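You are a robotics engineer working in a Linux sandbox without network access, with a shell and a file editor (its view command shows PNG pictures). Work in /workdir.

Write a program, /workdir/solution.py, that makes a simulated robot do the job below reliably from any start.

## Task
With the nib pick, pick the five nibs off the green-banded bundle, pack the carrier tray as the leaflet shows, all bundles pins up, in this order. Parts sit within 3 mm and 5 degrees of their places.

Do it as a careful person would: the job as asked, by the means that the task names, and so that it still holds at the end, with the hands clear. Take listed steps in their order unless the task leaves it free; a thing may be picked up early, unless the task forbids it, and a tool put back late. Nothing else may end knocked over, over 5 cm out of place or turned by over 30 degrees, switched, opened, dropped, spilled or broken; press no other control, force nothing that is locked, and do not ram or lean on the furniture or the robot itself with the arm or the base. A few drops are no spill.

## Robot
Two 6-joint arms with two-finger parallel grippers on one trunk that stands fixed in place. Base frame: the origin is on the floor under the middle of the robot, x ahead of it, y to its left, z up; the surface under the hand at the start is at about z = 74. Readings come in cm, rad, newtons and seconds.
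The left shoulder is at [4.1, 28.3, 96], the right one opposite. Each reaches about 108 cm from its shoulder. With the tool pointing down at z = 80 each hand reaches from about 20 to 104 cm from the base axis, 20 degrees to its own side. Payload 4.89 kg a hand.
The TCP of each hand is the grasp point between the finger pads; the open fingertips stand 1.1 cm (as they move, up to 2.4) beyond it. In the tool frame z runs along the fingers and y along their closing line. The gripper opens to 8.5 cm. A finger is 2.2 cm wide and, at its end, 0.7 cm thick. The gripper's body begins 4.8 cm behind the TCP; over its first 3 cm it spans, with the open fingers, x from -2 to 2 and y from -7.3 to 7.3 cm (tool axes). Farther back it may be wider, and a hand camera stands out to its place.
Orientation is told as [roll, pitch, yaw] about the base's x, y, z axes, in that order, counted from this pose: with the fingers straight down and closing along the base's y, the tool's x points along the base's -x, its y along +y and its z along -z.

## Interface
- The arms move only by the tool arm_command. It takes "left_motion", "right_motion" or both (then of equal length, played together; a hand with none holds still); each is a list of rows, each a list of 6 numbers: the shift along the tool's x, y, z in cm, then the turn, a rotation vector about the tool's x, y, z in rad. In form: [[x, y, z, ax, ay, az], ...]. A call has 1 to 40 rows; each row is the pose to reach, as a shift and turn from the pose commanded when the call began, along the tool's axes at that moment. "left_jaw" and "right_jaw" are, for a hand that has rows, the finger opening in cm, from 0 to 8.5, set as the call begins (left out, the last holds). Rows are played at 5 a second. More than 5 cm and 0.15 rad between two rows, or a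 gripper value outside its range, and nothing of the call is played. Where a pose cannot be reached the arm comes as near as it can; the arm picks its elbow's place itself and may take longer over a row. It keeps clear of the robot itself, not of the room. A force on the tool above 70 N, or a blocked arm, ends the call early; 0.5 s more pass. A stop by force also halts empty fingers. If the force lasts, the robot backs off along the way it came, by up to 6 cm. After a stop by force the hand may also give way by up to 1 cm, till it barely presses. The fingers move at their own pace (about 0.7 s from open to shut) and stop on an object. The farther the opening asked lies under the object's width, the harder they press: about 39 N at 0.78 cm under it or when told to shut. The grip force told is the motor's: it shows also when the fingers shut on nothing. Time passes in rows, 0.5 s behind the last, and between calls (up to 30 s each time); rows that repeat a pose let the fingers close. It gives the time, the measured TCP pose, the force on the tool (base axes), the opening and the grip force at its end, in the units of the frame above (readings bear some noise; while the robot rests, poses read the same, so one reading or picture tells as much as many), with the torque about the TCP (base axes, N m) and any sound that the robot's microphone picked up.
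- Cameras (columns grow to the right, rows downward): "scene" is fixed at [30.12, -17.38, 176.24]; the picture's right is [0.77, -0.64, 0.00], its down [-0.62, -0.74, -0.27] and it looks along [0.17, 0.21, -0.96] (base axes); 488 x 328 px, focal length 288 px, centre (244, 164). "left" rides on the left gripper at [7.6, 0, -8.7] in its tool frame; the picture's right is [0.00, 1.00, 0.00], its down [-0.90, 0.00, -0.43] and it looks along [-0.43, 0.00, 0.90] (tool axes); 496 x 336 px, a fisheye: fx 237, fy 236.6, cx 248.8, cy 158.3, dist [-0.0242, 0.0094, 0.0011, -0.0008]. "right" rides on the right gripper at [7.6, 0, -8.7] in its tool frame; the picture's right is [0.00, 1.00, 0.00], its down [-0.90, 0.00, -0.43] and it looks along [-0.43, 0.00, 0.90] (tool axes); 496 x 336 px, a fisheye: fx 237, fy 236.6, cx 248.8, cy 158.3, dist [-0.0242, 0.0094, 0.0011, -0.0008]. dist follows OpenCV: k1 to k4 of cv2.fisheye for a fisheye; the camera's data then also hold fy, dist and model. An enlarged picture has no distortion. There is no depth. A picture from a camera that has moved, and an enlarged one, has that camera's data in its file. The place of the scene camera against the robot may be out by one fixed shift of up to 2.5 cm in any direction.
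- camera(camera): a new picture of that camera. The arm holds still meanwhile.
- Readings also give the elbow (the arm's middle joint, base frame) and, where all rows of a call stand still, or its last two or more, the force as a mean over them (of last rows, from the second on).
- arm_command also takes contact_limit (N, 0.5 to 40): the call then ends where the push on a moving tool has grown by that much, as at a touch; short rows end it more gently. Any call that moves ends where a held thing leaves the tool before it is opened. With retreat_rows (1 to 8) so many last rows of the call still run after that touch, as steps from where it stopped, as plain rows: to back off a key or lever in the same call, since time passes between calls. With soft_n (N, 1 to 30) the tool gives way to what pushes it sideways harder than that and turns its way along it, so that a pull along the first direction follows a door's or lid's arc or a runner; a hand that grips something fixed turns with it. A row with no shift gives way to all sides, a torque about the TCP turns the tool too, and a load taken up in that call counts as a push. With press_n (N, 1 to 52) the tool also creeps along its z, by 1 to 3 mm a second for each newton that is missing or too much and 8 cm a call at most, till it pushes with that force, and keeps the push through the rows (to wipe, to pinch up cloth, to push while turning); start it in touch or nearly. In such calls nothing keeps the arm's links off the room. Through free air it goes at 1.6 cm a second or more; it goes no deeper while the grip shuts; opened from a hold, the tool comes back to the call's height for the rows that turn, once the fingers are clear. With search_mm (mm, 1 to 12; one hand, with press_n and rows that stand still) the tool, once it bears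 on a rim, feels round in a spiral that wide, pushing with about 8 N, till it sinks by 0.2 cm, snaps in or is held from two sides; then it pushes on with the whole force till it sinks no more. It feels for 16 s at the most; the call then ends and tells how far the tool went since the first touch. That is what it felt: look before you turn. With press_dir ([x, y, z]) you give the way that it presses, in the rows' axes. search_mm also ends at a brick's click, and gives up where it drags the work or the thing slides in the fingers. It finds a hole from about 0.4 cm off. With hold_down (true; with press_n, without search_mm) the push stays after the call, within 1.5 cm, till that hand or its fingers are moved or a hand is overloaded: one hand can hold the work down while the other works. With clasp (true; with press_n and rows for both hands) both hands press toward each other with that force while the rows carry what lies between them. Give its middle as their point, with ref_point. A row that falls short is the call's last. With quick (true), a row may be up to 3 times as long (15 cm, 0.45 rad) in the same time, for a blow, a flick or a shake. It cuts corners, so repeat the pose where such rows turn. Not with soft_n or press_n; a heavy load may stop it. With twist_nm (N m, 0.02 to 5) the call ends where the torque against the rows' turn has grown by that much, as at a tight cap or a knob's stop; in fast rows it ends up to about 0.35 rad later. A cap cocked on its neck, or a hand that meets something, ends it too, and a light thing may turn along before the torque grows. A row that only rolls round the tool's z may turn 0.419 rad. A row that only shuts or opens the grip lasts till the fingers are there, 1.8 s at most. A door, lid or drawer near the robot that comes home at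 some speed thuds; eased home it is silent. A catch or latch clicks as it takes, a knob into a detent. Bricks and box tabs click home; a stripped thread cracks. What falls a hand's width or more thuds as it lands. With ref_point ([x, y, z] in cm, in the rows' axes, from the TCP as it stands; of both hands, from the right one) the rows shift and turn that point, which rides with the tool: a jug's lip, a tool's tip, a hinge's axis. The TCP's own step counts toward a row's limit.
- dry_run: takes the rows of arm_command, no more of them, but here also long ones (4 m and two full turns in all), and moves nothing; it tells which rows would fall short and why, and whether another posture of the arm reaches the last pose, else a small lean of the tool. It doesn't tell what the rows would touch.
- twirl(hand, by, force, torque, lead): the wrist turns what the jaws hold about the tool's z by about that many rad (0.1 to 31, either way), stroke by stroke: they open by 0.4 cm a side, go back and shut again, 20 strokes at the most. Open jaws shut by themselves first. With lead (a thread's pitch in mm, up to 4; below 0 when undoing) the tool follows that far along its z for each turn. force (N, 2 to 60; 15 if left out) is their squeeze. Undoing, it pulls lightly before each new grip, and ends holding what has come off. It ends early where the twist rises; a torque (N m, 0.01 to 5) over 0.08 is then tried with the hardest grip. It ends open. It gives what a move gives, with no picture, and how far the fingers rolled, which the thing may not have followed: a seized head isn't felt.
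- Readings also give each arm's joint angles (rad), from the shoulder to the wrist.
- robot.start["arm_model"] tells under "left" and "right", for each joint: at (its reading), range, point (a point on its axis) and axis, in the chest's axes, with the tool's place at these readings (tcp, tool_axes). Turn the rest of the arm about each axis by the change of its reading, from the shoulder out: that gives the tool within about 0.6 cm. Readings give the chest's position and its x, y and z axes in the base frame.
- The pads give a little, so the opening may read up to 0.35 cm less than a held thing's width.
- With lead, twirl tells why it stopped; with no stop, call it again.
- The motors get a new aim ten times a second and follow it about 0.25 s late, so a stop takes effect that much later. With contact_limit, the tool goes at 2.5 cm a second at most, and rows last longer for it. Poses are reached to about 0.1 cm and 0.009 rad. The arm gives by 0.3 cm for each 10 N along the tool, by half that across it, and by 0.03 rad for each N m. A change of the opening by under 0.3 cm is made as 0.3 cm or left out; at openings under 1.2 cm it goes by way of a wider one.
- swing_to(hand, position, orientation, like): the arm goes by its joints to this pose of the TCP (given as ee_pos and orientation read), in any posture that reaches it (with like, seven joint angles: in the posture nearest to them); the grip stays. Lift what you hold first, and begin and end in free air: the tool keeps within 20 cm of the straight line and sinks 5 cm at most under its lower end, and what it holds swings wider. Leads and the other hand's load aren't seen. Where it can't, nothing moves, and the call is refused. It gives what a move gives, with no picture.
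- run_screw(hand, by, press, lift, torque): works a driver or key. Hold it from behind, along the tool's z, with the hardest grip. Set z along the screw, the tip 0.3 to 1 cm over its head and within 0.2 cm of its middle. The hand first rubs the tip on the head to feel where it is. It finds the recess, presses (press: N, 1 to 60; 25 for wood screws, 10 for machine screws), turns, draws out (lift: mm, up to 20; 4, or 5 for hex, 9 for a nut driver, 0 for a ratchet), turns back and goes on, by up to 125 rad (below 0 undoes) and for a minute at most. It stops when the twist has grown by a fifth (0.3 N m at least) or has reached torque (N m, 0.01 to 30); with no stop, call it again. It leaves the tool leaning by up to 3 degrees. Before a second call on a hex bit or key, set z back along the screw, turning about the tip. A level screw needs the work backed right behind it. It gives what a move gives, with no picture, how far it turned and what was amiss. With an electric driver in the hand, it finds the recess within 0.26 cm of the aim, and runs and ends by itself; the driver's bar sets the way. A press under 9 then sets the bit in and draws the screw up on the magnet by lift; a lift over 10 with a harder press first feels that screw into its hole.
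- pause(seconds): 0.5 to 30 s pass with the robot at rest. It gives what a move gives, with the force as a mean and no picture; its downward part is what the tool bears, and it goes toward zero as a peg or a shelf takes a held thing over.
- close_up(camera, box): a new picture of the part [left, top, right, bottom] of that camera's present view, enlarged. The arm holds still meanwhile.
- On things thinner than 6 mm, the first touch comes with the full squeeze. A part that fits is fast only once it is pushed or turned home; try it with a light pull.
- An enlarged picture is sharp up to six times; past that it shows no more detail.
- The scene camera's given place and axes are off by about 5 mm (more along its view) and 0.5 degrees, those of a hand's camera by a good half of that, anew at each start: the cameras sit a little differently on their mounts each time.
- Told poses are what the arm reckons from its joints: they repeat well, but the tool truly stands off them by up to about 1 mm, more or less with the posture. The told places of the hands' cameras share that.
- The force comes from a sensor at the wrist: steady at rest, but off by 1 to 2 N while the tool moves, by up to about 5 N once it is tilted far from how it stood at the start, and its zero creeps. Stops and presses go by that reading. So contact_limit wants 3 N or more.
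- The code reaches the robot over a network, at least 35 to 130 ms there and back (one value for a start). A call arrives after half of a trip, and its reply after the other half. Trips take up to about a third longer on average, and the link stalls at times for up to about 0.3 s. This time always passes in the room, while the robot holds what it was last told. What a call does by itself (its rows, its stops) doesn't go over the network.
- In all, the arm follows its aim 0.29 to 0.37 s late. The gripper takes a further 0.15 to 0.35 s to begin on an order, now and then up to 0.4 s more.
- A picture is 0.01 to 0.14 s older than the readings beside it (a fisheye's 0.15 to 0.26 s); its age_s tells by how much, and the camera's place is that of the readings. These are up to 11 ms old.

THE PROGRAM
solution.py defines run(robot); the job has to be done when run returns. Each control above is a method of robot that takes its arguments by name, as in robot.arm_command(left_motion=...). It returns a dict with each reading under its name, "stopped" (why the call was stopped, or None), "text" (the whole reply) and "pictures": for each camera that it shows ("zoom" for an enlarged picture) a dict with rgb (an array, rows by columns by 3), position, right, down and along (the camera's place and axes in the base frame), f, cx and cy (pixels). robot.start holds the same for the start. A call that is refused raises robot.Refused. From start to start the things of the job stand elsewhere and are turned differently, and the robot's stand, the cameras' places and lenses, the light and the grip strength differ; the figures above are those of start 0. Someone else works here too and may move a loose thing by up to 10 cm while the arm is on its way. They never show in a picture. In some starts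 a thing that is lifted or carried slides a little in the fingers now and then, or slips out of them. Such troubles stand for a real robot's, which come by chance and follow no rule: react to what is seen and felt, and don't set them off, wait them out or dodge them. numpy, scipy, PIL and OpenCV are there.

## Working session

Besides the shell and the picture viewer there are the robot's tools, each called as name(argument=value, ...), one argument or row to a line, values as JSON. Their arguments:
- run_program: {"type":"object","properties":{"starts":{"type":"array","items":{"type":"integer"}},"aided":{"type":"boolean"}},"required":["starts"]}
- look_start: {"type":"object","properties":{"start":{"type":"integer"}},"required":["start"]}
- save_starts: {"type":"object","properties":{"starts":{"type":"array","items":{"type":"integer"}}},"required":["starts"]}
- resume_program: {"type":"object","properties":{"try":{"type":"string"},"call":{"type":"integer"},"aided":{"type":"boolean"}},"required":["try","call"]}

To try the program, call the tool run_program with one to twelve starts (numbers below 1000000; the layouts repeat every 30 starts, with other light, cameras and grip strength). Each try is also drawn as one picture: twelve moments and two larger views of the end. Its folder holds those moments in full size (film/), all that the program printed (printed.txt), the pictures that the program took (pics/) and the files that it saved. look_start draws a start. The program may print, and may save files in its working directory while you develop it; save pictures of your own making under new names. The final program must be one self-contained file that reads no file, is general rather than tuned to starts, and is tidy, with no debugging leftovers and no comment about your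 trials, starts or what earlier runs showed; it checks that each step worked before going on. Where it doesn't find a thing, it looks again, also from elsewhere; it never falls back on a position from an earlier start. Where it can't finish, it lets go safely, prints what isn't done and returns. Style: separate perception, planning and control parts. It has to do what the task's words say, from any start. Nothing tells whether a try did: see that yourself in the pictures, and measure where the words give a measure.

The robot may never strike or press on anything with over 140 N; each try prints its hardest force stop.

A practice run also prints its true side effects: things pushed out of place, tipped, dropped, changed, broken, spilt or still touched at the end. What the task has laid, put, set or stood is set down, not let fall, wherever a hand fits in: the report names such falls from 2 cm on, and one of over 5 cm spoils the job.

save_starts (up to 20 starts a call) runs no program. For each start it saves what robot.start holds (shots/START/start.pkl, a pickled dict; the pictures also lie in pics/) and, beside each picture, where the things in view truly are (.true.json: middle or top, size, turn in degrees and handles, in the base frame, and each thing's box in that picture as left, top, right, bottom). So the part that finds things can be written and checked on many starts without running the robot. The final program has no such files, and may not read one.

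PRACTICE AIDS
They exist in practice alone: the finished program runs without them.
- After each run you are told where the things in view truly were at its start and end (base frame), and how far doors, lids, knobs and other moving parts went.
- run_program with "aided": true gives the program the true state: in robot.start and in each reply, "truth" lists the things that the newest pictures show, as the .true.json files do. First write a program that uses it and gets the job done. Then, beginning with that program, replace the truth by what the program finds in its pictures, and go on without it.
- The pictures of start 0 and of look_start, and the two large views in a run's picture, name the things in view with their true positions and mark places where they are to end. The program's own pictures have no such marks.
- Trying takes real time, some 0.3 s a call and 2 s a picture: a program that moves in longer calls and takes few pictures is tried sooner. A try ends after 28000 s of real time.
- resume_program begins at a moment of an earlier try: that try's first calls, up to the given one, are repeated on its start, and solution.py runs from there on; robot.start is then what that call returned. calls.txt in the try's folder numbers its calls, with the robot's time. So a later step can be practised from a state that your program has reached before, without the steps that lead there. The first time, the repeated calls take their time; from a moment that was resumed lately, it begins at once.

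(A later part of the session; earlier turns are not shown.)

```bash
cd /workdir && cat src/p_job.py
```

```text
# --------------------------------------------------- control: taking and putting

class Handler:
    """Takes things, carries them, and puts them down or into the tray."""

    def __init__(self, hands, bench, scout):
        self.hands, self.bench, self.scout = hands, bench, scout
        self.arms = {name: hand.arm for name, hand in hands.items()}

    def grasps_for(self, thing):
        if thing.kind in BUNDLES:
            return functools.partial(top_grasps, self.bench.one("tray")) if upright(thing.pose) else leaning_grasps
        return edge_grasps if is_flat(thing) else {"divider": divider_grasps, "hood": knob_grasps, "pick": pick_grasps}[thing.kind]

    def can_take(self, hand, thing):
        return bool(workable_grasps(hand.arm, self.bench, thing, self.grasps_for(thing)))

    def taker(self, thing):
        hand = self.scout.hand_for(thing.middle)
        return hand if self.can_take(hand, thing) else hand.partner

    def approach(self, hand, thing, grasps):
        """Brings the open fingers before a thing and looks closely at it; gives the grasp."""
        for _ in range(3):
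            options = workable_grasps(hand.arm, self.bench, thing, grasps)
            if not options:
                raise thing.missing(f"the {hand.name} hand has no way to grasp the {thing.kind}")
            planned, opening = options[0]
            log("take", thing.kind, thing.middle, planned.p, planned.R[:, 2], opening)
            hand.travel(hand.arm.within(backed(planned, STAND_OFF)), jaw=opening)
            self.scout.check(hand, thing)
            tool = nearest_grasp(grasps(thing.pose), planned)
            if tool and pose_distance(tool, planned) < 0.8:
                hand.move(hand.arm.within(backed(tool, STAND_OFF - 0.5)), rest=0)
                return tool
        raise thing.missing(f"the {thing.kind} does not stay put")

    def take(self, hand, thing, grasps=None):
        """Grips a thing and lifts it."""
        tool, flat = self.approach(hand, thing, grasps or self.grasps_for(thing)), is_flat(thing)
        if hand.lower(tool, 4) > 0.5 if flat else hand.creep(tool, 7):
            hand.move(hand.arm.within(backed(tool, STAND_OFF)), step=2.0, touching=True)
            raise thing.missing(f"the fingers met something on their way to the {thing.kind}")
        if flat:
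            hand.move(hand.pose.shifted(UP * 0.14), touching=True)
        hand.grip(thing)
        if flat:
            hand.shift(way_out(self.bench, thing) + UP * 0.1, step=0.2, rest=0, touching=True)
        hand.move(hand.aim.shifted(UP * (0.4 if thing.kind == "tray" else 2.5)), step=0.8, rest=0, touching=True)

    def fetch(self, thing, place):
        """Takes a thing with a hand that also reaches a place, passing it on by way of the table if need be."""
        hand = self.taker(thing)
        if hand.arm.slack(place) < min(0, hand.partner.arm.slack(place)) - 1:
            if not self.can_take(hand.partner, thing):
                self.take(hand, thing)
                self.put_down(hand, near=[self.bench.front + 12, self.bench.middle_line(), TABLE])
            hand = hand.partner
        self.take(hand, thing)
        return hand

    def set_down(self, hand, pose):
        """Sets the load down at a pose on the bench."""
        thing, tool = hand.load, pose @ hand.held.inverse()
        hand.travel(hand.arm.within(tool.shifted(UP * 3)))
        height = hand.lower(tool, 15 if thing.kind == "divider" and not is_flat(thing) else 4)
        log("set down", thing.kind, pose.p, round(height, 2))
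        if height > 1.5:
            hand.shift(UP * 3, touching=True)
            self.bench.add("obstacle", Pose([*pose.p[:2], TABLE]))
            raise Trouble(f"something is in the way of setting the {thing.kind} down")
        if hand.width == DIVIDER_HEIGHT:
            hand.move(hand.pose.shifted(UP * 0.1), touching=True)
        hand.let_go()
        thing.pose = Pose([*thing.pose.p[:2], pose.p[2]], pose.R)

    def put_down(self, hand, near=None):
        """Frees a hand: the pick goes on its rest, anything else where there is room."""
        thing = hand.load
        if thing.kind == "tray":
            hand.lower(hand.aim.shifted(UP * (TABLE - thing.pose.p[2])), 4)
            hand.let_go()
            return self.bench.update(thing, Pose([*thing.pose.p[:2], TABLE], about_z(thing.pose.yaw)))
        if thing.kind == "pick":
            pose = self.bench.one("rest").pose.shifted(UP * PICK_REST)
        else:
            tray, goal = self.bench.one("tray").pose, next(self.tray_goals([thing]), None)
            keep_off = [tray.blend(goal, share).p for share in (0.5, 1.0)] if goal else []
            pose = standing_place(hand.arm, self.bench, thing, hand.held, np.array(near or thing.middle), keep_off)
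        if pose is None:
            raise Trouble(f"there is no room to put the {thing.kind} down")
        self.set_down(hand, pose)

    def stand_up(self, thing, slots_up=True):
        """Stands a lying bundle on its caps, or a flat divider on an edge."""
        hand = self.taker(thing)
        self.take(hand, thing)
        if thing.kind == "divider":
            if not 5.0 < abs(hand.held.p[0]) < 7.2:
                self.put_down(hand)
                self.take(hand, thing)
            hand = self.pass_divider(hand, slots_up)
        self.put_down(hand)

    def pass_divider(self, giver, slots_up):
        """Hands a divider that is held by its edges to the other hand, which takes it by its faces."""
        thing, taker = giver.load, giver.partner
        giving, taking = hand_over(self.arms, self.bench, giver.name, giver.held, slots_up)
        giver.travel(giving)
        taker.travel(backed(taking, 9), jaw=5.0)
        try:
            if taker.creep(taking, 7):
                raise Trouble("the fingers met something on their way to the divider")
            taker.grip(thing)
        except Trouble:
            taker.move(backed(taking, 9), step=2.0, touching=True)
            raise
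        giver.let_go()
        giver.park()
        return taker

    def hover(self, hand, seat):
        """Brings the load over its seat, by what the hand's camera shows of both; gives the seat as it will be taken."""
        thing, tray = hand.load, self.bench.one("tray")
        option = easiest_seat(hand.arm, self.bench, thing.kind, seat, hand.held)
        if option is None:
            raise Trouble(f"the {hand.name} hand cannot reach the place of the {thing.kind}")
        over = lambda: hand.arm.within(tray.pose @ option.shifted(UP * FITS[thing.kind].hover) @ hand.held.inverse())
        hand.travel(over())
        for _ in range(3):
            self.scout.check_load(hand)
            self.scout.check(hand, tray)
            change = apart(hand.aim.p, over().p)
            hand.move(over(), step=1.0)
            if change < 0.5:
                break
        return option

    def seat(self, hand, seat):
        """Lowers the load into its seat in the tray, lets go, and looks how it sits."""
        thing, tray, fit = hand.load, self.bench.one("tray"), FITS[hand.load.kind]
        option = self.hover(hand, seat)
        tool = tray.pose @ option @ hand.held.inverse()
        height = hand.insert(tool, fit)
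        log("lowered", thing.kind, round(height, 2))
        if height > fit.sunk:
            hand.move(hand.arm.within(tool.shifted(UP * max(fit.hover, height + 2))), step=1.0, touching=True)
            raise Trouble(f"the {thing.kind} does not go into its place")
        hand.let_go(NARROW if thing.kind in BUNDLES else WIDE)
        thing.seat, thing.pose = option, tray.pose @ option
        if abs(height) > 0.25 and thing.kind not in BUNDLES:
            self.press_home(hand, thing, tool.R)
        hand.move(hand.arm.within(hand.aim.shifted(UP * 3)), jaw=8.5)
        self.scout.check(hand, tray)
        self.scout.check(hand, thing)
        log("misfit", thing.kind, round(self.misfit(thing), 2))

    def press_home(self, hand, thing, axes):
        """Presses on a divider or the hood with shut fingers, and feels whether it is down."""
        top = thing.pose.p + UP * (KNOB_TOP if thing.kind == "hood" else DIVIDER_HEIGHT / 2)
        tool = Pose(top - axes @ [1.1 * np.sign(-axes[2, 0]) * (abs(axes[2, 0]) > 0.05), 0, fingertip(0.0)], axes)
        hand.move(hand.arm.within(tool.shifted(UP * 3)), jaw=0.0, rest=5)
        height = hand.lower(tool, 15)
        log("pressed", round(height, 2))
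        hand.shift(UP * 5, step=2.0, touching=True)
        if height > 0.3:
            raise thing.missing(f"the {thing.kind} does not go all the way down")

    def misfit(self, thing):
        return apart(thing.pose.p, self.bench.one("tray").pose(thing.seat.p))

    def tray_goals(self, without):
        """Where the tray may be slid to, if its places are not all in reach."""
        if tray_slack(self.arms, self.bench, self.bench.one("tray").pose) < -0.2:
            yield from tray_moves(self.arms, self.bench, without)

    def bring_tray(self):
        bench, tray = self.bench, self.bench.one("tray")
        for goal, hand in itertools.product(itertools.islice(self.tray_goals([]), 8), self.hands.values()):
            grasps = functools.partial(sliding_grasps, hand.arm, bench, goal)
            if workable_grasps(hand.arm, bench, tray, grasps):
                log("tray goal", goal.p, np.degrees(wrap(goal.yaw - tray.pose.yaw)))
                self.take(hand, tray, grasps)
                hand.move(goal.shifted(UP * 0.4) @ hand.held.inverse(), step=1.0, contact_limit=12, touching=True)
                self.put_down(hand)
                return self.scout.confirm(self.scout.look(tray.pose.p, hand=hand), tray)


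# ---------------------------------------------------------- control: the nibs

class NibPicker:
    """Works at the cap end of the green bundle, which the other hand holds still."""

    TRIES, PUSH, STROKE = 4, 3.5, 0.35

    def __init__(self, hand, scout):
        self.hand, self.scout = hand, scout

    def clear(self, cap):
        """Scrapes at the nibs till the pictures show none."""
        tries = np.zeros(len(NIBS), int)
        while True:
            cap, present = self.inspect(cap)
            if not len(present):
                return
            index = present[tries[present].argmin()]
            if tries[index] == self.TRIES:
                raise Trouble("a nib does not come off")
            self.scout.check_load(self.hand)
            self.scrape(cap(NIBS[index]), cap.R[:, 2], (-1) ** tries[index])
            tries[index] += 1

    def inspect(self, cap):
        """The cap's pose, and the numbers of the nibs that are still on it."""
        views = []
        for side in (-1, 1):
            self.hand.move(needle_at(cap.p + CAP_NORMAL * 2 + [3 * side, 0, -1.5], self.hand.held), step=2.0)
            views.append(self.hand.zoom(cap.p, 6.5))
        cap = find_cap(views, cap, 1.0)
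        if cap is None:
            raise Trouble("the cap of the green bundle does not show")
        reliefs = np.array([np.mean([nib_relief(view, nib) for view in views]) for nib in cap(NIBS)])
        log("cap", cap.p, "reliefs", reliefs)
        return cap, np.flatnonzero(reliefs > 2.5)

    def scrape(self, nib, normal, way):
        """Sets the needle firmly on the floor of the recess beside a nib, then draws it to and fro through the nib."""
        hand, across = self.hand, unit(np.cross(UP, normal)) * way
        frame = Pose(nib, np.column_stack([across, np.cross(normal, across), normal]))
        start, drift = np.array([-self.STROKE, 0.0]), np.zeros(2)
        at = lambda spot, out: needle_at(frame([*(spot - drift), out]), hand.held)
        hand.follow([at(start, 1.2), at(start, 0.4)], step=1.0, rest=4)
        resting = hand.partner.force
        for out in np.arange(0.15, -0.7, -0.08):
            hand.play([at(start, out)] * 3, touching=True)
            push = (resting - hand.partner.force) @ normal
            if push > self.PUSH:
                break
            if push < 1.0:
                drift += 0.6 * (frame.local(hand.pose(hand.held([NEEDLE, 0, 0])))[:2] - start)
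        log("floor at", round(out, 2), round(push, 1), drift, frame.local(hand.pose(hand.held([NEEDLE, 0, 0]))))
        strokes = np.array([[1, 0], [1, 0.07], [-1, 0.07], [-1, -0.07], [1, -0.07]]) * [self.STROKE, 1]
        hand.follow([at(spot, out) for spot in strokes], step=0.15, touching=True)
        hand.move(at(strokes[-1], 1.2), step=0.5, rest=0, touching=True)


# ----------------------------------------------------------- control: the job

class Job:
    """The steps of the task, each checked, and tried again where it failed."""

    ATTEMPTS = 6
    TOLERANCE = 0.24

    def __init__(self, robot):
        self.bench = Bench()
        self.hands = {name: Hand(robot, name, self.bench) for name in HANDS}
        for name, hand in self.hands.items():
            hand.partner = self.hands[OTHER[name]]
        self.scout = Scout(self.hands, self.bench)
        self.handler = Handler(self.hands, self.bench, self.scout)
        self.troubles = (Trouble, robot.Refused, ValueError)
        self.nibs_off = False

    def steps(self):
        return [("look over the bench", self.scout.survey), ("pick the nibs off the green bundle", self.pick_nibs),
                ("put the pick back", self.stow_pick), ("fit the dividers", self.pack_dividers),
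                ("put the green bundle in the middle", self.pack_green), ("pack the eight other bundles", self.pack_bundles),
                ("fit the hood", self.fit_hood)]

    def run(self):
        steps = self.steps()
        while steps and self.persist(*steps[0]):
            steps.pop(0)
        self.withdraw()
        print("Not done: " + "; ".join(name for name, _ in steps) if steps else "The job is done.")

    def persist(self, name, step):
        """Tries a step till it works; each new try begins with empty hands and everything found again."""
        log("STEP", name)
        failures, packed = 0, self.packed()
        while failures < self.ATTEMPTS:
            try:
                self.restore_order()
                step()
                return True
            except self.troubles as trouble:
                print(f"Could not yet {name}: {trouble}.")
                log_trace()
                failures = 1 if self.packed() > packed else failures + 1
                packed = max(packed, self.packed())
        return False

    def packed(self):
        return sum(bool(thing.seat) for thing in self.bench.things)

    def restore_order(self):
        lost = [thing for thing in self.bench.things if thing.lost]
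        for hand in reversed(self.hands.values()):
            if hand.load:
                with contextlib.suppress(Trouble):
                    self.scout.find_lost()
            if hand.load:
                self.handler.put_down(hand)
        self.scout.find_lost()
        for thing in lost:
            thing.seat = seat_under(self.bench.one("tray").pose, thing)

    def withdraw(self):
        """Frees both hands, in the last resort by lowering the load where it is, and takes them away."""
        def lower_here(hand):
            hand.lower(hand.aim.shifted(UP * (TABLE - hand.aim.p[2])), 5)
            hand.let_go()

        for hand in sorted(reversed(self.hands.values()), key=lambda hand: not hand.load):
            for action in (self.handler.put_down, self.handler.put_down, lower_here, Hand.park):
                with contextlib.suppress(*self.troubles):
                    if hand.load or action is Hand.park:
                        action(hand)

    def pick_nibs(self):
        left, right, handler = self.hands["left"], self.hands["right"], self.handler
        green, pick = self.bench.one("green bundle"), self.bench.one("pick")
        if self.nibs_off:
            return
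        handler.take(left, green, leaning_grasps)
        showing = showing_pose(self.bench, left.held) @ left.held.inverse()
        left.travel(showing.shifted([0, 14, 0]))
        handler.take(right, pick)
        cap = showing @ left.held @ Pose(R=HALF_TURN)
        right.travel(needle_at(cap([0, 0, 6]), right.held))
        try:
            left.move(showing, step=2.0)
            NibPicker(right, self.scout).clear(cap)
            self.nibs_off = True
        finally:
            right.shift(CAP_NORMAL * 4, touching=True)
            left.shift([0, 14, 0], touching=True)
        self.scout.check_load(right)
        handler.put_down(right)
        self.scout.check(right, pick)
        handler.put_down(left)

    def stow_pick(self):
        pick, hand = self.bench.one("pick"), self.hands["right"]
        if np.linalg.norm(pick.pose.p - self.bench.one("rest").pose(UP * PICK_REST)) > 2.0:
            self.handler.take(hand, pick)
            self.handler.put_down(hand)
            self.scout.check(hand, pick)

    def free_places(self, kind, places):
        taken = [thing.seat.p for thing in self.bench.all(kind) if thing.seat]
        return [place for place in places if all(apart(place.p, other) > 1 for other in taken)]

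    def pack_dividers(self):
        bench, handler, tray = self.bench, self.handler, self.bench.one("tray")
        for thing in filter(is_flat, bench.loose("divider")):
            handler.stand_up(thing, slots_up=sum(upright(other.pose) for other in bench.all("divider")) < 2)
        while seats := self.free_places("divider", DIVIDER_SEATS):
            handler.bring_tray()
            place = tray.pose(seats[0].p)
            fitting = [thing for thing in bench.loose("divider") if upright(thing.pose) == upright(seats[0])]
            if not fitting:
                raise Trouble("no divider stands the right way up")
            thing = min(fitting, key=lambda thing: (apart(thing.middle, place) > 2, thing.middle[0]))
            handler.seat(handler.fetch(thing, place), seats[0])

    def pack_bundle(self, thing, cell):
        handler = self.handler
        if not upright(thing.pose):
            handler.stand_up(thing)
        handler.seat(handler.fetch(thing, self.bench.one("tray").pose(cell.p)), cell)
        self.centre(thing)

    def centre(self, thing):
        """Sets a packed bundle into its cell anew while it stands off the middle."""
        for _ in range(2):
            if self.handler.misfit(thing) > self.TOLERANCE:
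                cell = Pose(thing.seat.p)
                self.handler.seat(self.handler.fetch(thing, thing.middle), cell)

    def pack_green(self):
        for green in self.bench.loose("green bundle"):
            self.handler.bring_tray()
            self.pack_bundle(green, Pose(MIDDLE_CELL))

    def pack_bundles(self):
        bench, handler, tray = self.bench, self.handler, self.bench.one("tray")
        self.pack_green()
        while loose := bench.loose("bundle"):
            handler.bring_tray()
            loose.sort(key=lambda thing: (thing.middle[1] < bench.middle_line(), not upright(thing.pose)))
            thing = next((thing for thing in loose if handler.can_take(self.scout.hand_for(thing.middle), thing)), loose[0])
            hand = self.scout.hand_for(thing.middle)
            advantage = lambda cell: hand.arm.slack(tray.pose(cell.p)) - hand.partner.arm.slack(tray.pose(cell.p))
            self.pack_bundle(thing, max(self.free_places("bundle", map(Pose, CELLS)), key=advantage))

    def inspect_tray(self):
        """Makes sure that all nine bundles stand in their cells."""
        self.pack_bundles()
        tray, packed = self.bench.one("tray"), self.bench.all(*BUNDLES)
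        hand = self.scout.hand_for(tray.pose.p)
        self.scout.confirm(self.scout.look(tray.pose.p + UP * 3, 24, hand=hand), tray)
        view = hand.zoom(tray.pose.p + UP * CORE, 20)
        for thing in packed:
            self.scout.confirm(view, thing)
        for thing in packed:
            self.centre(thing)

    def fit_hood(self):
        for hood in self.bench.loose("hood"):
            self.inspect_tray()
            self.handler.seat(self.handler.fetch(hood, self.bench.one("tray").pose.p), HOOD_SEAT)


def run(robot):
    Job(robot).run()
```

```bash
cd /workdir && cat src/a_geom.py src/b_kin.py src/b_parts.py src/c_view.py src/d_fit.py
```

```text
import collections
import contextlib
import copy
import functools
import itertools

import numpy as np
import cv2
from scipy import ndimage
from scipy.optimize import least_squares
from scipy.spatial.transform import Rotation

HANDS = ("left", "right")
OTHER = {"left": "right", "right": "left"}
SIDE = {"left": 1.0, "right": -1.0}
UP = np.array([0.0, 0.0, 1.0])
TABLE = 74.0
HALF_TURN = np.diag([1.0, -1.0, -1.0])
TOOL_DOWN = np.diag([-1.0, 1.0, -1.0])
CAMERA_AT = np.array([7.6, 0.0, -8.7])
CAMERA_AXIS = np.array([-0.43, 0.0, 0.903])


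class Trouble(Exception):
    """A step did not work."""


# ---------------------------------------------------------------- geometry

def unit(v):
    v = np.asarray(v, float)
    return v / np.linalg.norm(v)


def turn(vector):
    return Rotation.from_rotvec(vector).as_matrix()


def turn_vector(matrix):
    return Rotation.from_matrix(matrix).as_rotvec()


def about_z(angle):
    return turn([0.0, 0.0, angle])


def heading(angle):
    return np.array([np.cos(angle), np.sin(angle), 0.0])


def bearing(v):
    return float(np.arctan2(v[1], v[0]))


def wrap(angle, period=2 * np.pi):
    return (angle + period / 2) % period - period / 2


class Pose:
    """A rigid frame: origin p and axes R (as columns)."""

    def __init__(self, p=(0.0, 0.0, 0.0), R=None):
        self.p = np.array(p, float)
        self.R = np.eye(3) if R is None else np.array(R, float)

    def __matmul__(self, other):
        return Pose(self.p + self.R @ other.p, self.R @ other.R)

    def __call__(self, points):
        return np.asarray(points, float) @ self.R.T + self.p

    def inverse(self):
        return Pose(-self.R.T @ self.p, self.R.T)

    def local(self, points):
        return (np.asarray(points, float) - self.p) @ self.R

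    def shifted(self, shift):
        return Pose(self.p + shift, self.R)

    def nudged(self, twist):
        """The frame after a shift and a turn along its own axes."""
        return self @ Pose(twist[:3], turn(twist[3:]))

    def twist_to(self, other):
        step = self.inverse() @ other
        return np.r_[step.p, turn_vector(step.R)]

    def blend(self, other, share):
        return self.nudged(self.twist_to(other) * share)

    @property
    def yaw(self):
        return bearing(self.R[:, 0])


def upright(pose):
    """Whether a frame's z points up: a bundle's pins, or a divider's slots."""
    return pose.R[2, 2] > 0.7


def lying(pose):
    return abs(pose.R[2, 2]) < 0.7


def apart(a, b):
    """The level distance between two points."""
    return float(np.hypot(a[0] - b[0], a[1] - b[1]))


def pose_distance(a, b):
    """How far two poses lie apart, with 0.1 rad counted as 1 cm."""
    return float(np.linalg.norm(a.twist_to(b) * [1, 1, 1, 10, 10, 10]))


def tool_axes(yaw, pitch=0.0):
    """Tool pointing down, camera looking toward `yaw`; pitch > 0 swings the fingers that way."""
    return about_z(yaw) @ turn([0.0, -pitch, 0.0]) @ TOOL_DOWN


# -------------------------------------------------------------- kinematics

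class ArmModel:
    """Forward and inverse kinematics of one arm, from the model that the robot tells."""

    USED = [0, 1, 3, 4, 5, 6]

    def __init__(self, model, chest):
        pick = lambda key: np.array(model[key], float)[self.USED]
        self.home, self.limits = pick("at"), pick("range")
        self.points, self.axes = pick("point") + chest, pick("axis")
        self.tool = Pose(np.array(model["tcp"]) + chest,
                         Rotation.from_matrix(np.array(model["tool_axes"]).T).as_matrix())

    def chain(self, q):
        """The tool's pose, and the points and axes of the joints."""
        R, t = np.eye(3), np.zeros(3)
        points, axes = [], []
        for point, axis, step in zip(self.points, self.axes, turn(self.axes * (q - self.home)[:, None])):
            points.append(R @ point + t)
            axes.append(R @ axis)
            t = t + R @ (point - step @ point)
            R = R @ step
        return Pose(t, R) @ self.tool, np.array(points), np.array(axes)

    def solve(self, goal, seed, rounds=25):
        """Joint angles near `seed` that reach `goal`, or None."""
        q = np.array(seed, float)
        for _ in range(rounds):
            tool, points, axes = self.chain(q)
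            miss = np.r_[(goal.p - tool.p) / 30, turn_vector(goal.R @ tool.R.T)]
            if np.abs(miss).max() < 1e-3:
                return q
            J = np.vstack([np.cross(axes, tool.p - points).T / 30, axes.T])
            step = np.linalg.solve(J.T @ J + 1e-4 * np.eye(6), J.T @ miss)
            q += step / max(1.0, np.abs(step).max() / 0.5)
            q[2] = max(q[2], 0.05)
        return None

    def margin(self, q):
        """How far, in rad, a posture stays from joint limits, a straight elbow and a flat wrist."""
        return min((q - self.limits[:, 0]).min(), (self.limits[:, 1] - q).min(),
                   q[2] - 0.22, q[4] - 0.25, np.pi - 0.25 - q[4])

    def posture(self, goal):
        """The working posture (elbow up, wrist unflipped) for a tool pose, or None."""
        wrist = goal.p - 24.2 * goal.R[:, 2] - self.points[0]
        reach = np.hypot(wrist[0], wrist[1])
        if reach > 96:
            return None
        seed = np.array([0.0, 0.4, 1.5, 1.9, np.pi / 2, 0.0])
        plain = self.chain(seed)[0]
        seed[0] = wrap(bearing(wrist) - bearing(plain.p - self.points[0])) * self.axes[0, 2]
        plain, _, axes = self.chain(seed)
        roll = Rotation.from_matrix(plain.R.T @ goal.R).as_quat()
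        seed[5] = wrap(2 * np.arctan2(roll[2], roll[3])) * np.sign(axes[5] @ plain.R[:, 2])
        q = self.solve(goal, seed)
        if q is not None:
            q[5] = wrap(q[5])
        return q

    def ease(self, goal):
        """The posture's margin for a tool pose; negative where it is out of reach."""
        q = self.posture(goal)
        return -1.0 if q is None else self.margin(q)

    def within(self, goal):
        """The pose, drawn toward the shoulder by as much as it takes to reach it (4 cm at most)."""
        inward = -heading(bearing(goal.p - self.points[0]))
        for pull in np.arange(0, 4.1, 0.5):
            if self.ease(goal.shifted(inward * pull)) > 0.02:
                return goal.shifted(inward * pull)
        return goal

    def stretch(self):
        """How far from the shoulder's axis the tool can work pointing straight down."""
        ahead = lambda r: Pose([self.points[0, 0] + r, self.points[0, 1], TABLE + 15], tool_axes(0))
        return max(r for r in np.arange(70, 110, 0.5) if self.ease(ahead(r)) > 0.12)

    def slack(self, points):
        """By how much points lie within that reach."""
        return self.stretch - np.linalg.norm((np.asarray(points) - self.points[0])[..., :2], axis=-1)


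# ------------------------------------------------------------------- shapes

def box(half_x, half_y, low, high, x=0.0, y=0.0):
    return np.array([[x + sx * half_x, y + sy * half_y, z]
                     for z in (low, high) for sx in (-1, 1) for sy in (-1, 1)])


def ring(radius, z, count=24):
    angles = np.arange(count) * 2 * np.pi / count
    return np.column_stack([radius * np.cos(angles), radius * np.sin(angles), np.full(count, z)])


def cylinder(radius, low, high):
    return np.vstack([ring(radius, low), ring(radius, high)])


def rounded(half_x, half_y, radius, z):
    return np.vstack([ring(radius, z, 16) + [sx * (half_x - radius), sy * (half_y - radius), 0]
                      for sx in (-1, 1) for sy in (-1, 1)])


def fingertip(gap):
    """How far the fingertips stand beyond the TCP at an opening."""
    return -3.29 + np.sqrt(32.5 - (gap / 2 - 0.6) ** 2)


def gripper_solids(gap):
    """Fingers, links and palm as convex solids in the tool frame."""
    half, tip, knuckle = gap / 2, fingertip(gap), 6.3 + gap / 7.5
    finger = [(half, tip), (half + 0.7, tip), (half + 1.25, tip - 0.7), (half + 1.25, tip - 4.1), (half, tip - 4.1)]
    links = [(half - 0.05, tip - 3.9), (half + 3.1, tip - 4.3), (knuckle, -6.5), (knuckle, -9.3), (0.2, -8.0)]
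    palm = [(0, -4.8), (2.0, -4.9), (4.1, -8.0), (0, -9.5)]
    return [np.array([[x, side * y, z] for y, z in profile for x in (-depth, depth)])
            for profile, depth in ((finger, 1.1), (links, 1.9), (palm, 2.0)) for side in (-1, 1)]


TRAY_PARTS = [box(7.95, 7.95, 0, 2.85), box(8.4, 8.4, 2.85, 3.23), box(7.86, 7.86, 3.23, 4.35)]
TRAY_FLOOR, TRAY_RIM, TRAY_LEDGE, CELL = 0.4, 4.35, 3.23, 5.0
BIN_HALF, BIN_RIM, BIN_FLOOR = np.array([9.55, 13.08]), 2.2, 0.3
BIN_PARTS = [np.vstack([rounded(*BIN_HALF, 3.0, 1.69), rounded(*BIN_HALF - 0.2, 2.8, BIN_RIM)])]

BAND, CORE, RIM, PINS = 2.95, 5.68, 6.0, 6.77
BUNDLES = ("bundle", "green bundle")
FIFTH = 2 * np.pi / 5
WEDGE = np.array([[0.24, 0], [1.65, -1.02], [1.81, -0.5], [1.86, 0], [1.81, 0.5], [1.65, 1.02]])
WEDGES = [np.column_stack([WEDGE, np.full(len(WEDGE), CORE)]) @ about_z(k * FIFTH).T for k in range(5)]

DIVIDER_HALF, DIVIDER_HEIGHT, DIVIDER_THICK, SLOT = 7.6, 3.8, 0.3, 2.5
RACK_FLOOR, RACK_PITCH = 0.4, 3.4

PICK_RADIUS, PICK_REST, NEEDLE = 0.55, 1.7, 6.45
PICK_TAPE = cylinder(0.574, -4.74, 4.15)[:, [2, 0, 1]]
HOOD_HALF, HOOD_ROOF, KNOB_TOP, KNOB_RADIUS = 8.35, 4.22, 6.5, 1.28
KNOB_PARTS = [cylinder(KNOB_RADIUS, HOOD_ROOF, KNOB_TOP)]
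PICK_CONE = np.vstack([ring(0.475, 4.15), ring(0.406, 4.94), ring(0.208, 5.62)])[:, [2, 0, 1]]
RIM_OFFSET = 0.095
NIBS = np.array([heading(k * FIFTH) * 1.13 - UP * 0.14 for k in range(5)])


# ------------------------------------------------------ perception: pictures

class View:
    """An enlarged picture with the place of the camera that took it."""

    def __init__(self, picture, correction=np.zeros(6)):
        self.rgb = np.asarray(picture["rgb"]).astype(np.float32)
        self.told = camera_pose(picture)
        self.eye = self.told.nudged(correction)
        self.focal = float(picture["f"])
        self.centre = np.array([picture["cx"], picture["cy"]]) - 0.5
        self.size = np.array(self.rgb.shape[1::-1])
        self.blocked = np.zeros(self.rgb.shape[:2], bool)

    def seen_in(self, frame):
        """The same picture, with its camera given in another frame."""
        view = copy.copy(self)
        view.eye = frame.inverse() @ self.eye
        return view

    def project(self, points, eye=None):
        q = (eye or self.eye).local(points)
        return self.centre + self.focal * q[..., :2] / np.maximum(q[..., 2:], 0.1)

    def rays(self, pixels):
        q = (np.asarray(pixels, float) - self.centre) / self.focal
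        rays = np.concatenate([q, np.ones_like(q[..., :1])], axis=-1) @ self.eye.R.T
        return rays / np.linalg.norm(rays, axis=-1, keepdims=True)

    def on_plane(self, pixels, point, normal=UP):
        rays = self.rays(pixels)
        return self.eye.p + rays * ((np.asarray(point) - self.eye.p) @ normal / (rays @ normal))[..., None]

    def at_height(self, pixels, z):
        return self.on_plane(pixels, UP * z)

    def scale(self, point):
        """Pixels per cm at a point."""
        return self.focal / self.eye.local(point)[..., 2]

    def sample(self, pixels, image=None):
        image = self.rgb if image is None else image
        pixels = np.asarray(pixels, np.float32)
        flat = pixels.reshape(-1, 2)
        padded = np.vstack([flat, np.zeros((-len(flat) % 512 + 512, 2), np.float32)]).reshape(-1, 512, 2)
        values = cv2.remap(image, padded, None, cv2.INTER_LINEAR, borderMode=cv2.BORDER_REPLICATE)
        return values.reshape((-1,) + image.shape[2:])[:len(flat)].reshape(pixels.shape[:-1] + image.shape[2:])

    def silhouette(self, solids, margin=0.0):
        """The pixels that the convex solids cover, grown by `margin` pixels."""
        mask = np.zeros(self.rgb.shape[:2], np.uint8)
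        for solid in solids:
            corners = np.clip(self.project(solid), -20000, 20000).round().astype(np.int32)
            cv2.fillConvexPoly(mask, cv2.convexHull(corners), 1)
        if margin < 1 or not mask.any():
            return mask > 0
        return cv2.distanceTransform(1 - mask, cv2.DIST_L2, 3) <= margin

    def shows(self, pixels, hidden=None, border=3):
        """Which pixels lie in the picture and are hidden neither by the gripper nor by `hidden`."""
        inside = np.all((pixels >= border) & (pixels <= self.size - 1 - border), axis=-1)
        column, row = np.moveaxis(np.clip(pixels, 0, self.size - 1).round().astype(int), -1, 0)
        return inside & ~(self.blocked if hidden is None else self.blocked | hidden)[row, column]


def camera_pose(picture):
    axes = np.column_stack([picture["right"], picture["down"], picture["along"]])
    return Pose(picture["position"], Rotation.from_matrix(axes).as_matrix())


def triangulate(views, pixels):
    """The point nearest to the sight lines through the given pixels."""
    A, b = np.zeros((3, 3)), np.zeros(3)
    for view, pixel in zip(views, pixels):
        ray = view.rays(pixel)
        across = np.eye(3) - np.outer(ray, ray)
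        A, b = A + across, b + across @ view.eye.p
    return np.linalg.solve(A, b)


def blueness(rgb):
    return (rgb[..., 2] - np.maximum(rgb[..., 0], 0.6 * rgb[..., 1])) / (rgb[..., 2] + rgb[..., 0] + 20)


def blue_excess(rgb):
    return rgb[..., 2] - rgb[..., 0]


def paleness(rgb):
    return rgb[..., :2].mean(axis=-1)


def greyness(rgb):
    return rgb.min(axis=-1)


def vividness(rgb):
    return rgb[..., :2].max(axis=-1) - rgb[..., 2]


def warmth(rgb):
    return 250 * (rgb[..., 0] - rgb[..., 2]) / (rgb[..., 0] + rgb[..., 2] + 40)


# ------------------------------------------------ perception: outline fitting

def hull_of(pixels):
    return cv2.convexHull(pixels.astype(np.float32), returnPoints=False)[:, 0]


def hull_normals(corners):
    along = np.roll(corners, -1, axis=0) - corners
    normals = np.column_stack([along[:, 1], -along[:, 0]]) / np.maximum(np.linalg.norm(along, axis=1), 1e-9)[:, None]
    return normals * np.sign(np.sum(normals * (corners - corners.mean(axis=0))))


def covered(view, pixels, solids, margin):
    """Which pixels lie within `margin` pixels of the picture of any of the convex solids."""
    hit = np.zeros(len(pixels), bool)
    for solid in solids:
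        corners = view.project(solid)
        corners = corners[hull_of(corners)]
        normals = hull_normals(corners)
        hit |= (pixels @ normals.T - np.sum(corners * normals, axis=1)).max(axis=1) < margin
    return hit


def outline(view, pose, parts, spacing=5.0):
    """Points (in the thing's frame) on the outline of its convex parts, with outward normals in the picture."""
    points, normals = [], []
    for index, part in enumerate(parts):
        pixels = view.project(pose(part))
        order = hull_of(pixels)
        lengths = np.linalg.norm(np.roll(pixels[order], -1, axis=0) - pixels[order], axis=1)
        ends = np.cumsum(lengths)
        places = np.arange(spacing / 2, min(ends[-1], 6000), spacing)
        side = np.searchsorted(ends, places)
        share = (1 - (ends[side] - places) / lengths[side])[:, None]
        found = part[order[side]] * (1 - share) + part[np.roll(order, -1)[side]] * share
        others = [pose(p) for i, p in enumerate(parts) if i != index]
        free = ~covered(view, view.project(pose(found)), others, 1.0)
        points.append(found[free])
        normals.append(hull_normals(pixels[order])[side][free])
    return np.vstack(points), np.vstack(normals)


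def picture_normals(view, pose, points, outward):
    """Unit vectors in the picture along which the points move when they go `outward`."""
    normals = view.project(pose(points + 0.02 * np.asarray(outward))) - view.project(pose(points))
    return normals / (np.linalg.norm(normals, axis=1, keepdims=True) + 1e-9)


def profiles(view, image, pixels, normals, reach):
    """Values of `image` along each normal, in half-pixel steps, smoothed along the edge."""
    steps = np.arange(-reach - 3, reach + 3.1, 0.5)
    tangents = normals[:, ::-1] * [1, -1]
    lines = pixels[:, None] + steps[None, :, None] * normals[:, None]
    return steps, np.mean([view.sample(lines + k * tangents[:, None], image) for k in (-2, -1, 0, 1, 2)], axis=0)


def pick_peaks(steps, response, reach, least, share):
    """Per row, the place of the last peak that is at least `least` and `share` of the highest."""
    before, here, after = response[:, :-2], response[:, 1:-1], response[:, 2:]
    peaks = (here > before) & (here >= after) & (here > least) & (np.abs(steps[1:-1]) <= reach)
    peaks &= here >= share * np.where(peaks, here, 0).max(axis=1, keepdims=True)
    index = peaks.shape[1] - 1 - np.argmax(peaks[:, ::-1], axis=1)
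    a, b, c = (v[np.arange(len(index)), index] for v in (before, here, after))
    return steps[index + 1] + 0.25 * (a - c) / np.minimum(a - 2 * b + c, -1e-6), peaks.any(axis=1)


class Edges:
    """Where a picture shows the edges that belong to given points of a model."""

    def __init__(self, view, pose, points, normals, image, reach, least, hidden=None, share=0.35, ridge=0.0, either=False):
        pixels = view.project(pose(points))
        usable = view.shows(pixels, hidden) & view.shows(pixels + normals * (2 + reach / 2), hidden)
        self.view, self.tried = view, int(usable.sum())
        self.points, self.normals, self.pixels = points[usable], normals[usable], pixels[usable]
        if self.tried:
            steps, values = profiles(view, image, self.pixels, self.normals, reach + 2 * ridge)
            if ridge:
                response = ndimage.gaussian_filter1d(values, 2 * ridge, axis=1, order=2, mode="nearest") * -(2 * ridge) ** 2
            else:
                response = ndimage.gaussian_filter1d(values, 2.0, axis=1, order=1, mode="nearest") * -5
            offsets, found = pick_peaks(steps, np.abs(response) if either else response, reach, least, share)
            self.pixels = (self.pixels + offsets[:, None] * self.normals)[found]
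            self.points, self.normals = self.points[found], self.normals[found]

    def misses(self, pose, eye=None):
        return np.sum((self.view.project(pose(self.points), eye) - self.pixels) * self.normals, axis=1)


def fit_pose(pose, measure, freedoms, reaches, slack=1.0):
    """Moves a pose till its model lies on the edges that `measure(pose, reach)` finds.

    `freedoms` are rows of shift and turn in the thing's own axes, each scaled to what is plausible.
    Gives the pose and the share of the model's points that found their edge.
    """
    freedoms = np.asarray(freedoms, float)
    for reach in reaches:
        edges = measure(pose, reach)
        if sum(len(e.points) for e in edges) < 12:
            return pose, 0.0
        misses = lambda x: np.concatenate([e.misses(pose.nudged(x @ freedoms)) for e in edges] + [0.3 * x])
        result = least_squares(misses, np.zeros(len(freedoms)), loss="cauchy", f_scale=slack * max(0.5, reach / 5))
        pose = pose.nudged(result.x @ freedoms)
    good = np.sum(np.abs(result.fun[:-len(freedoms)]) < 1.2 * slack)
    return pose, float(good / max(sum(e.tried for e in edges), 30))


def free(x=0.0, y=0.0, z=0.0, roll=0.0, pitch=0.0, yaw=0.0):
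    scales = np.diag([x, y, z, roll, pitch, yaw])
    return scales[scales.any(axis=1)]
```

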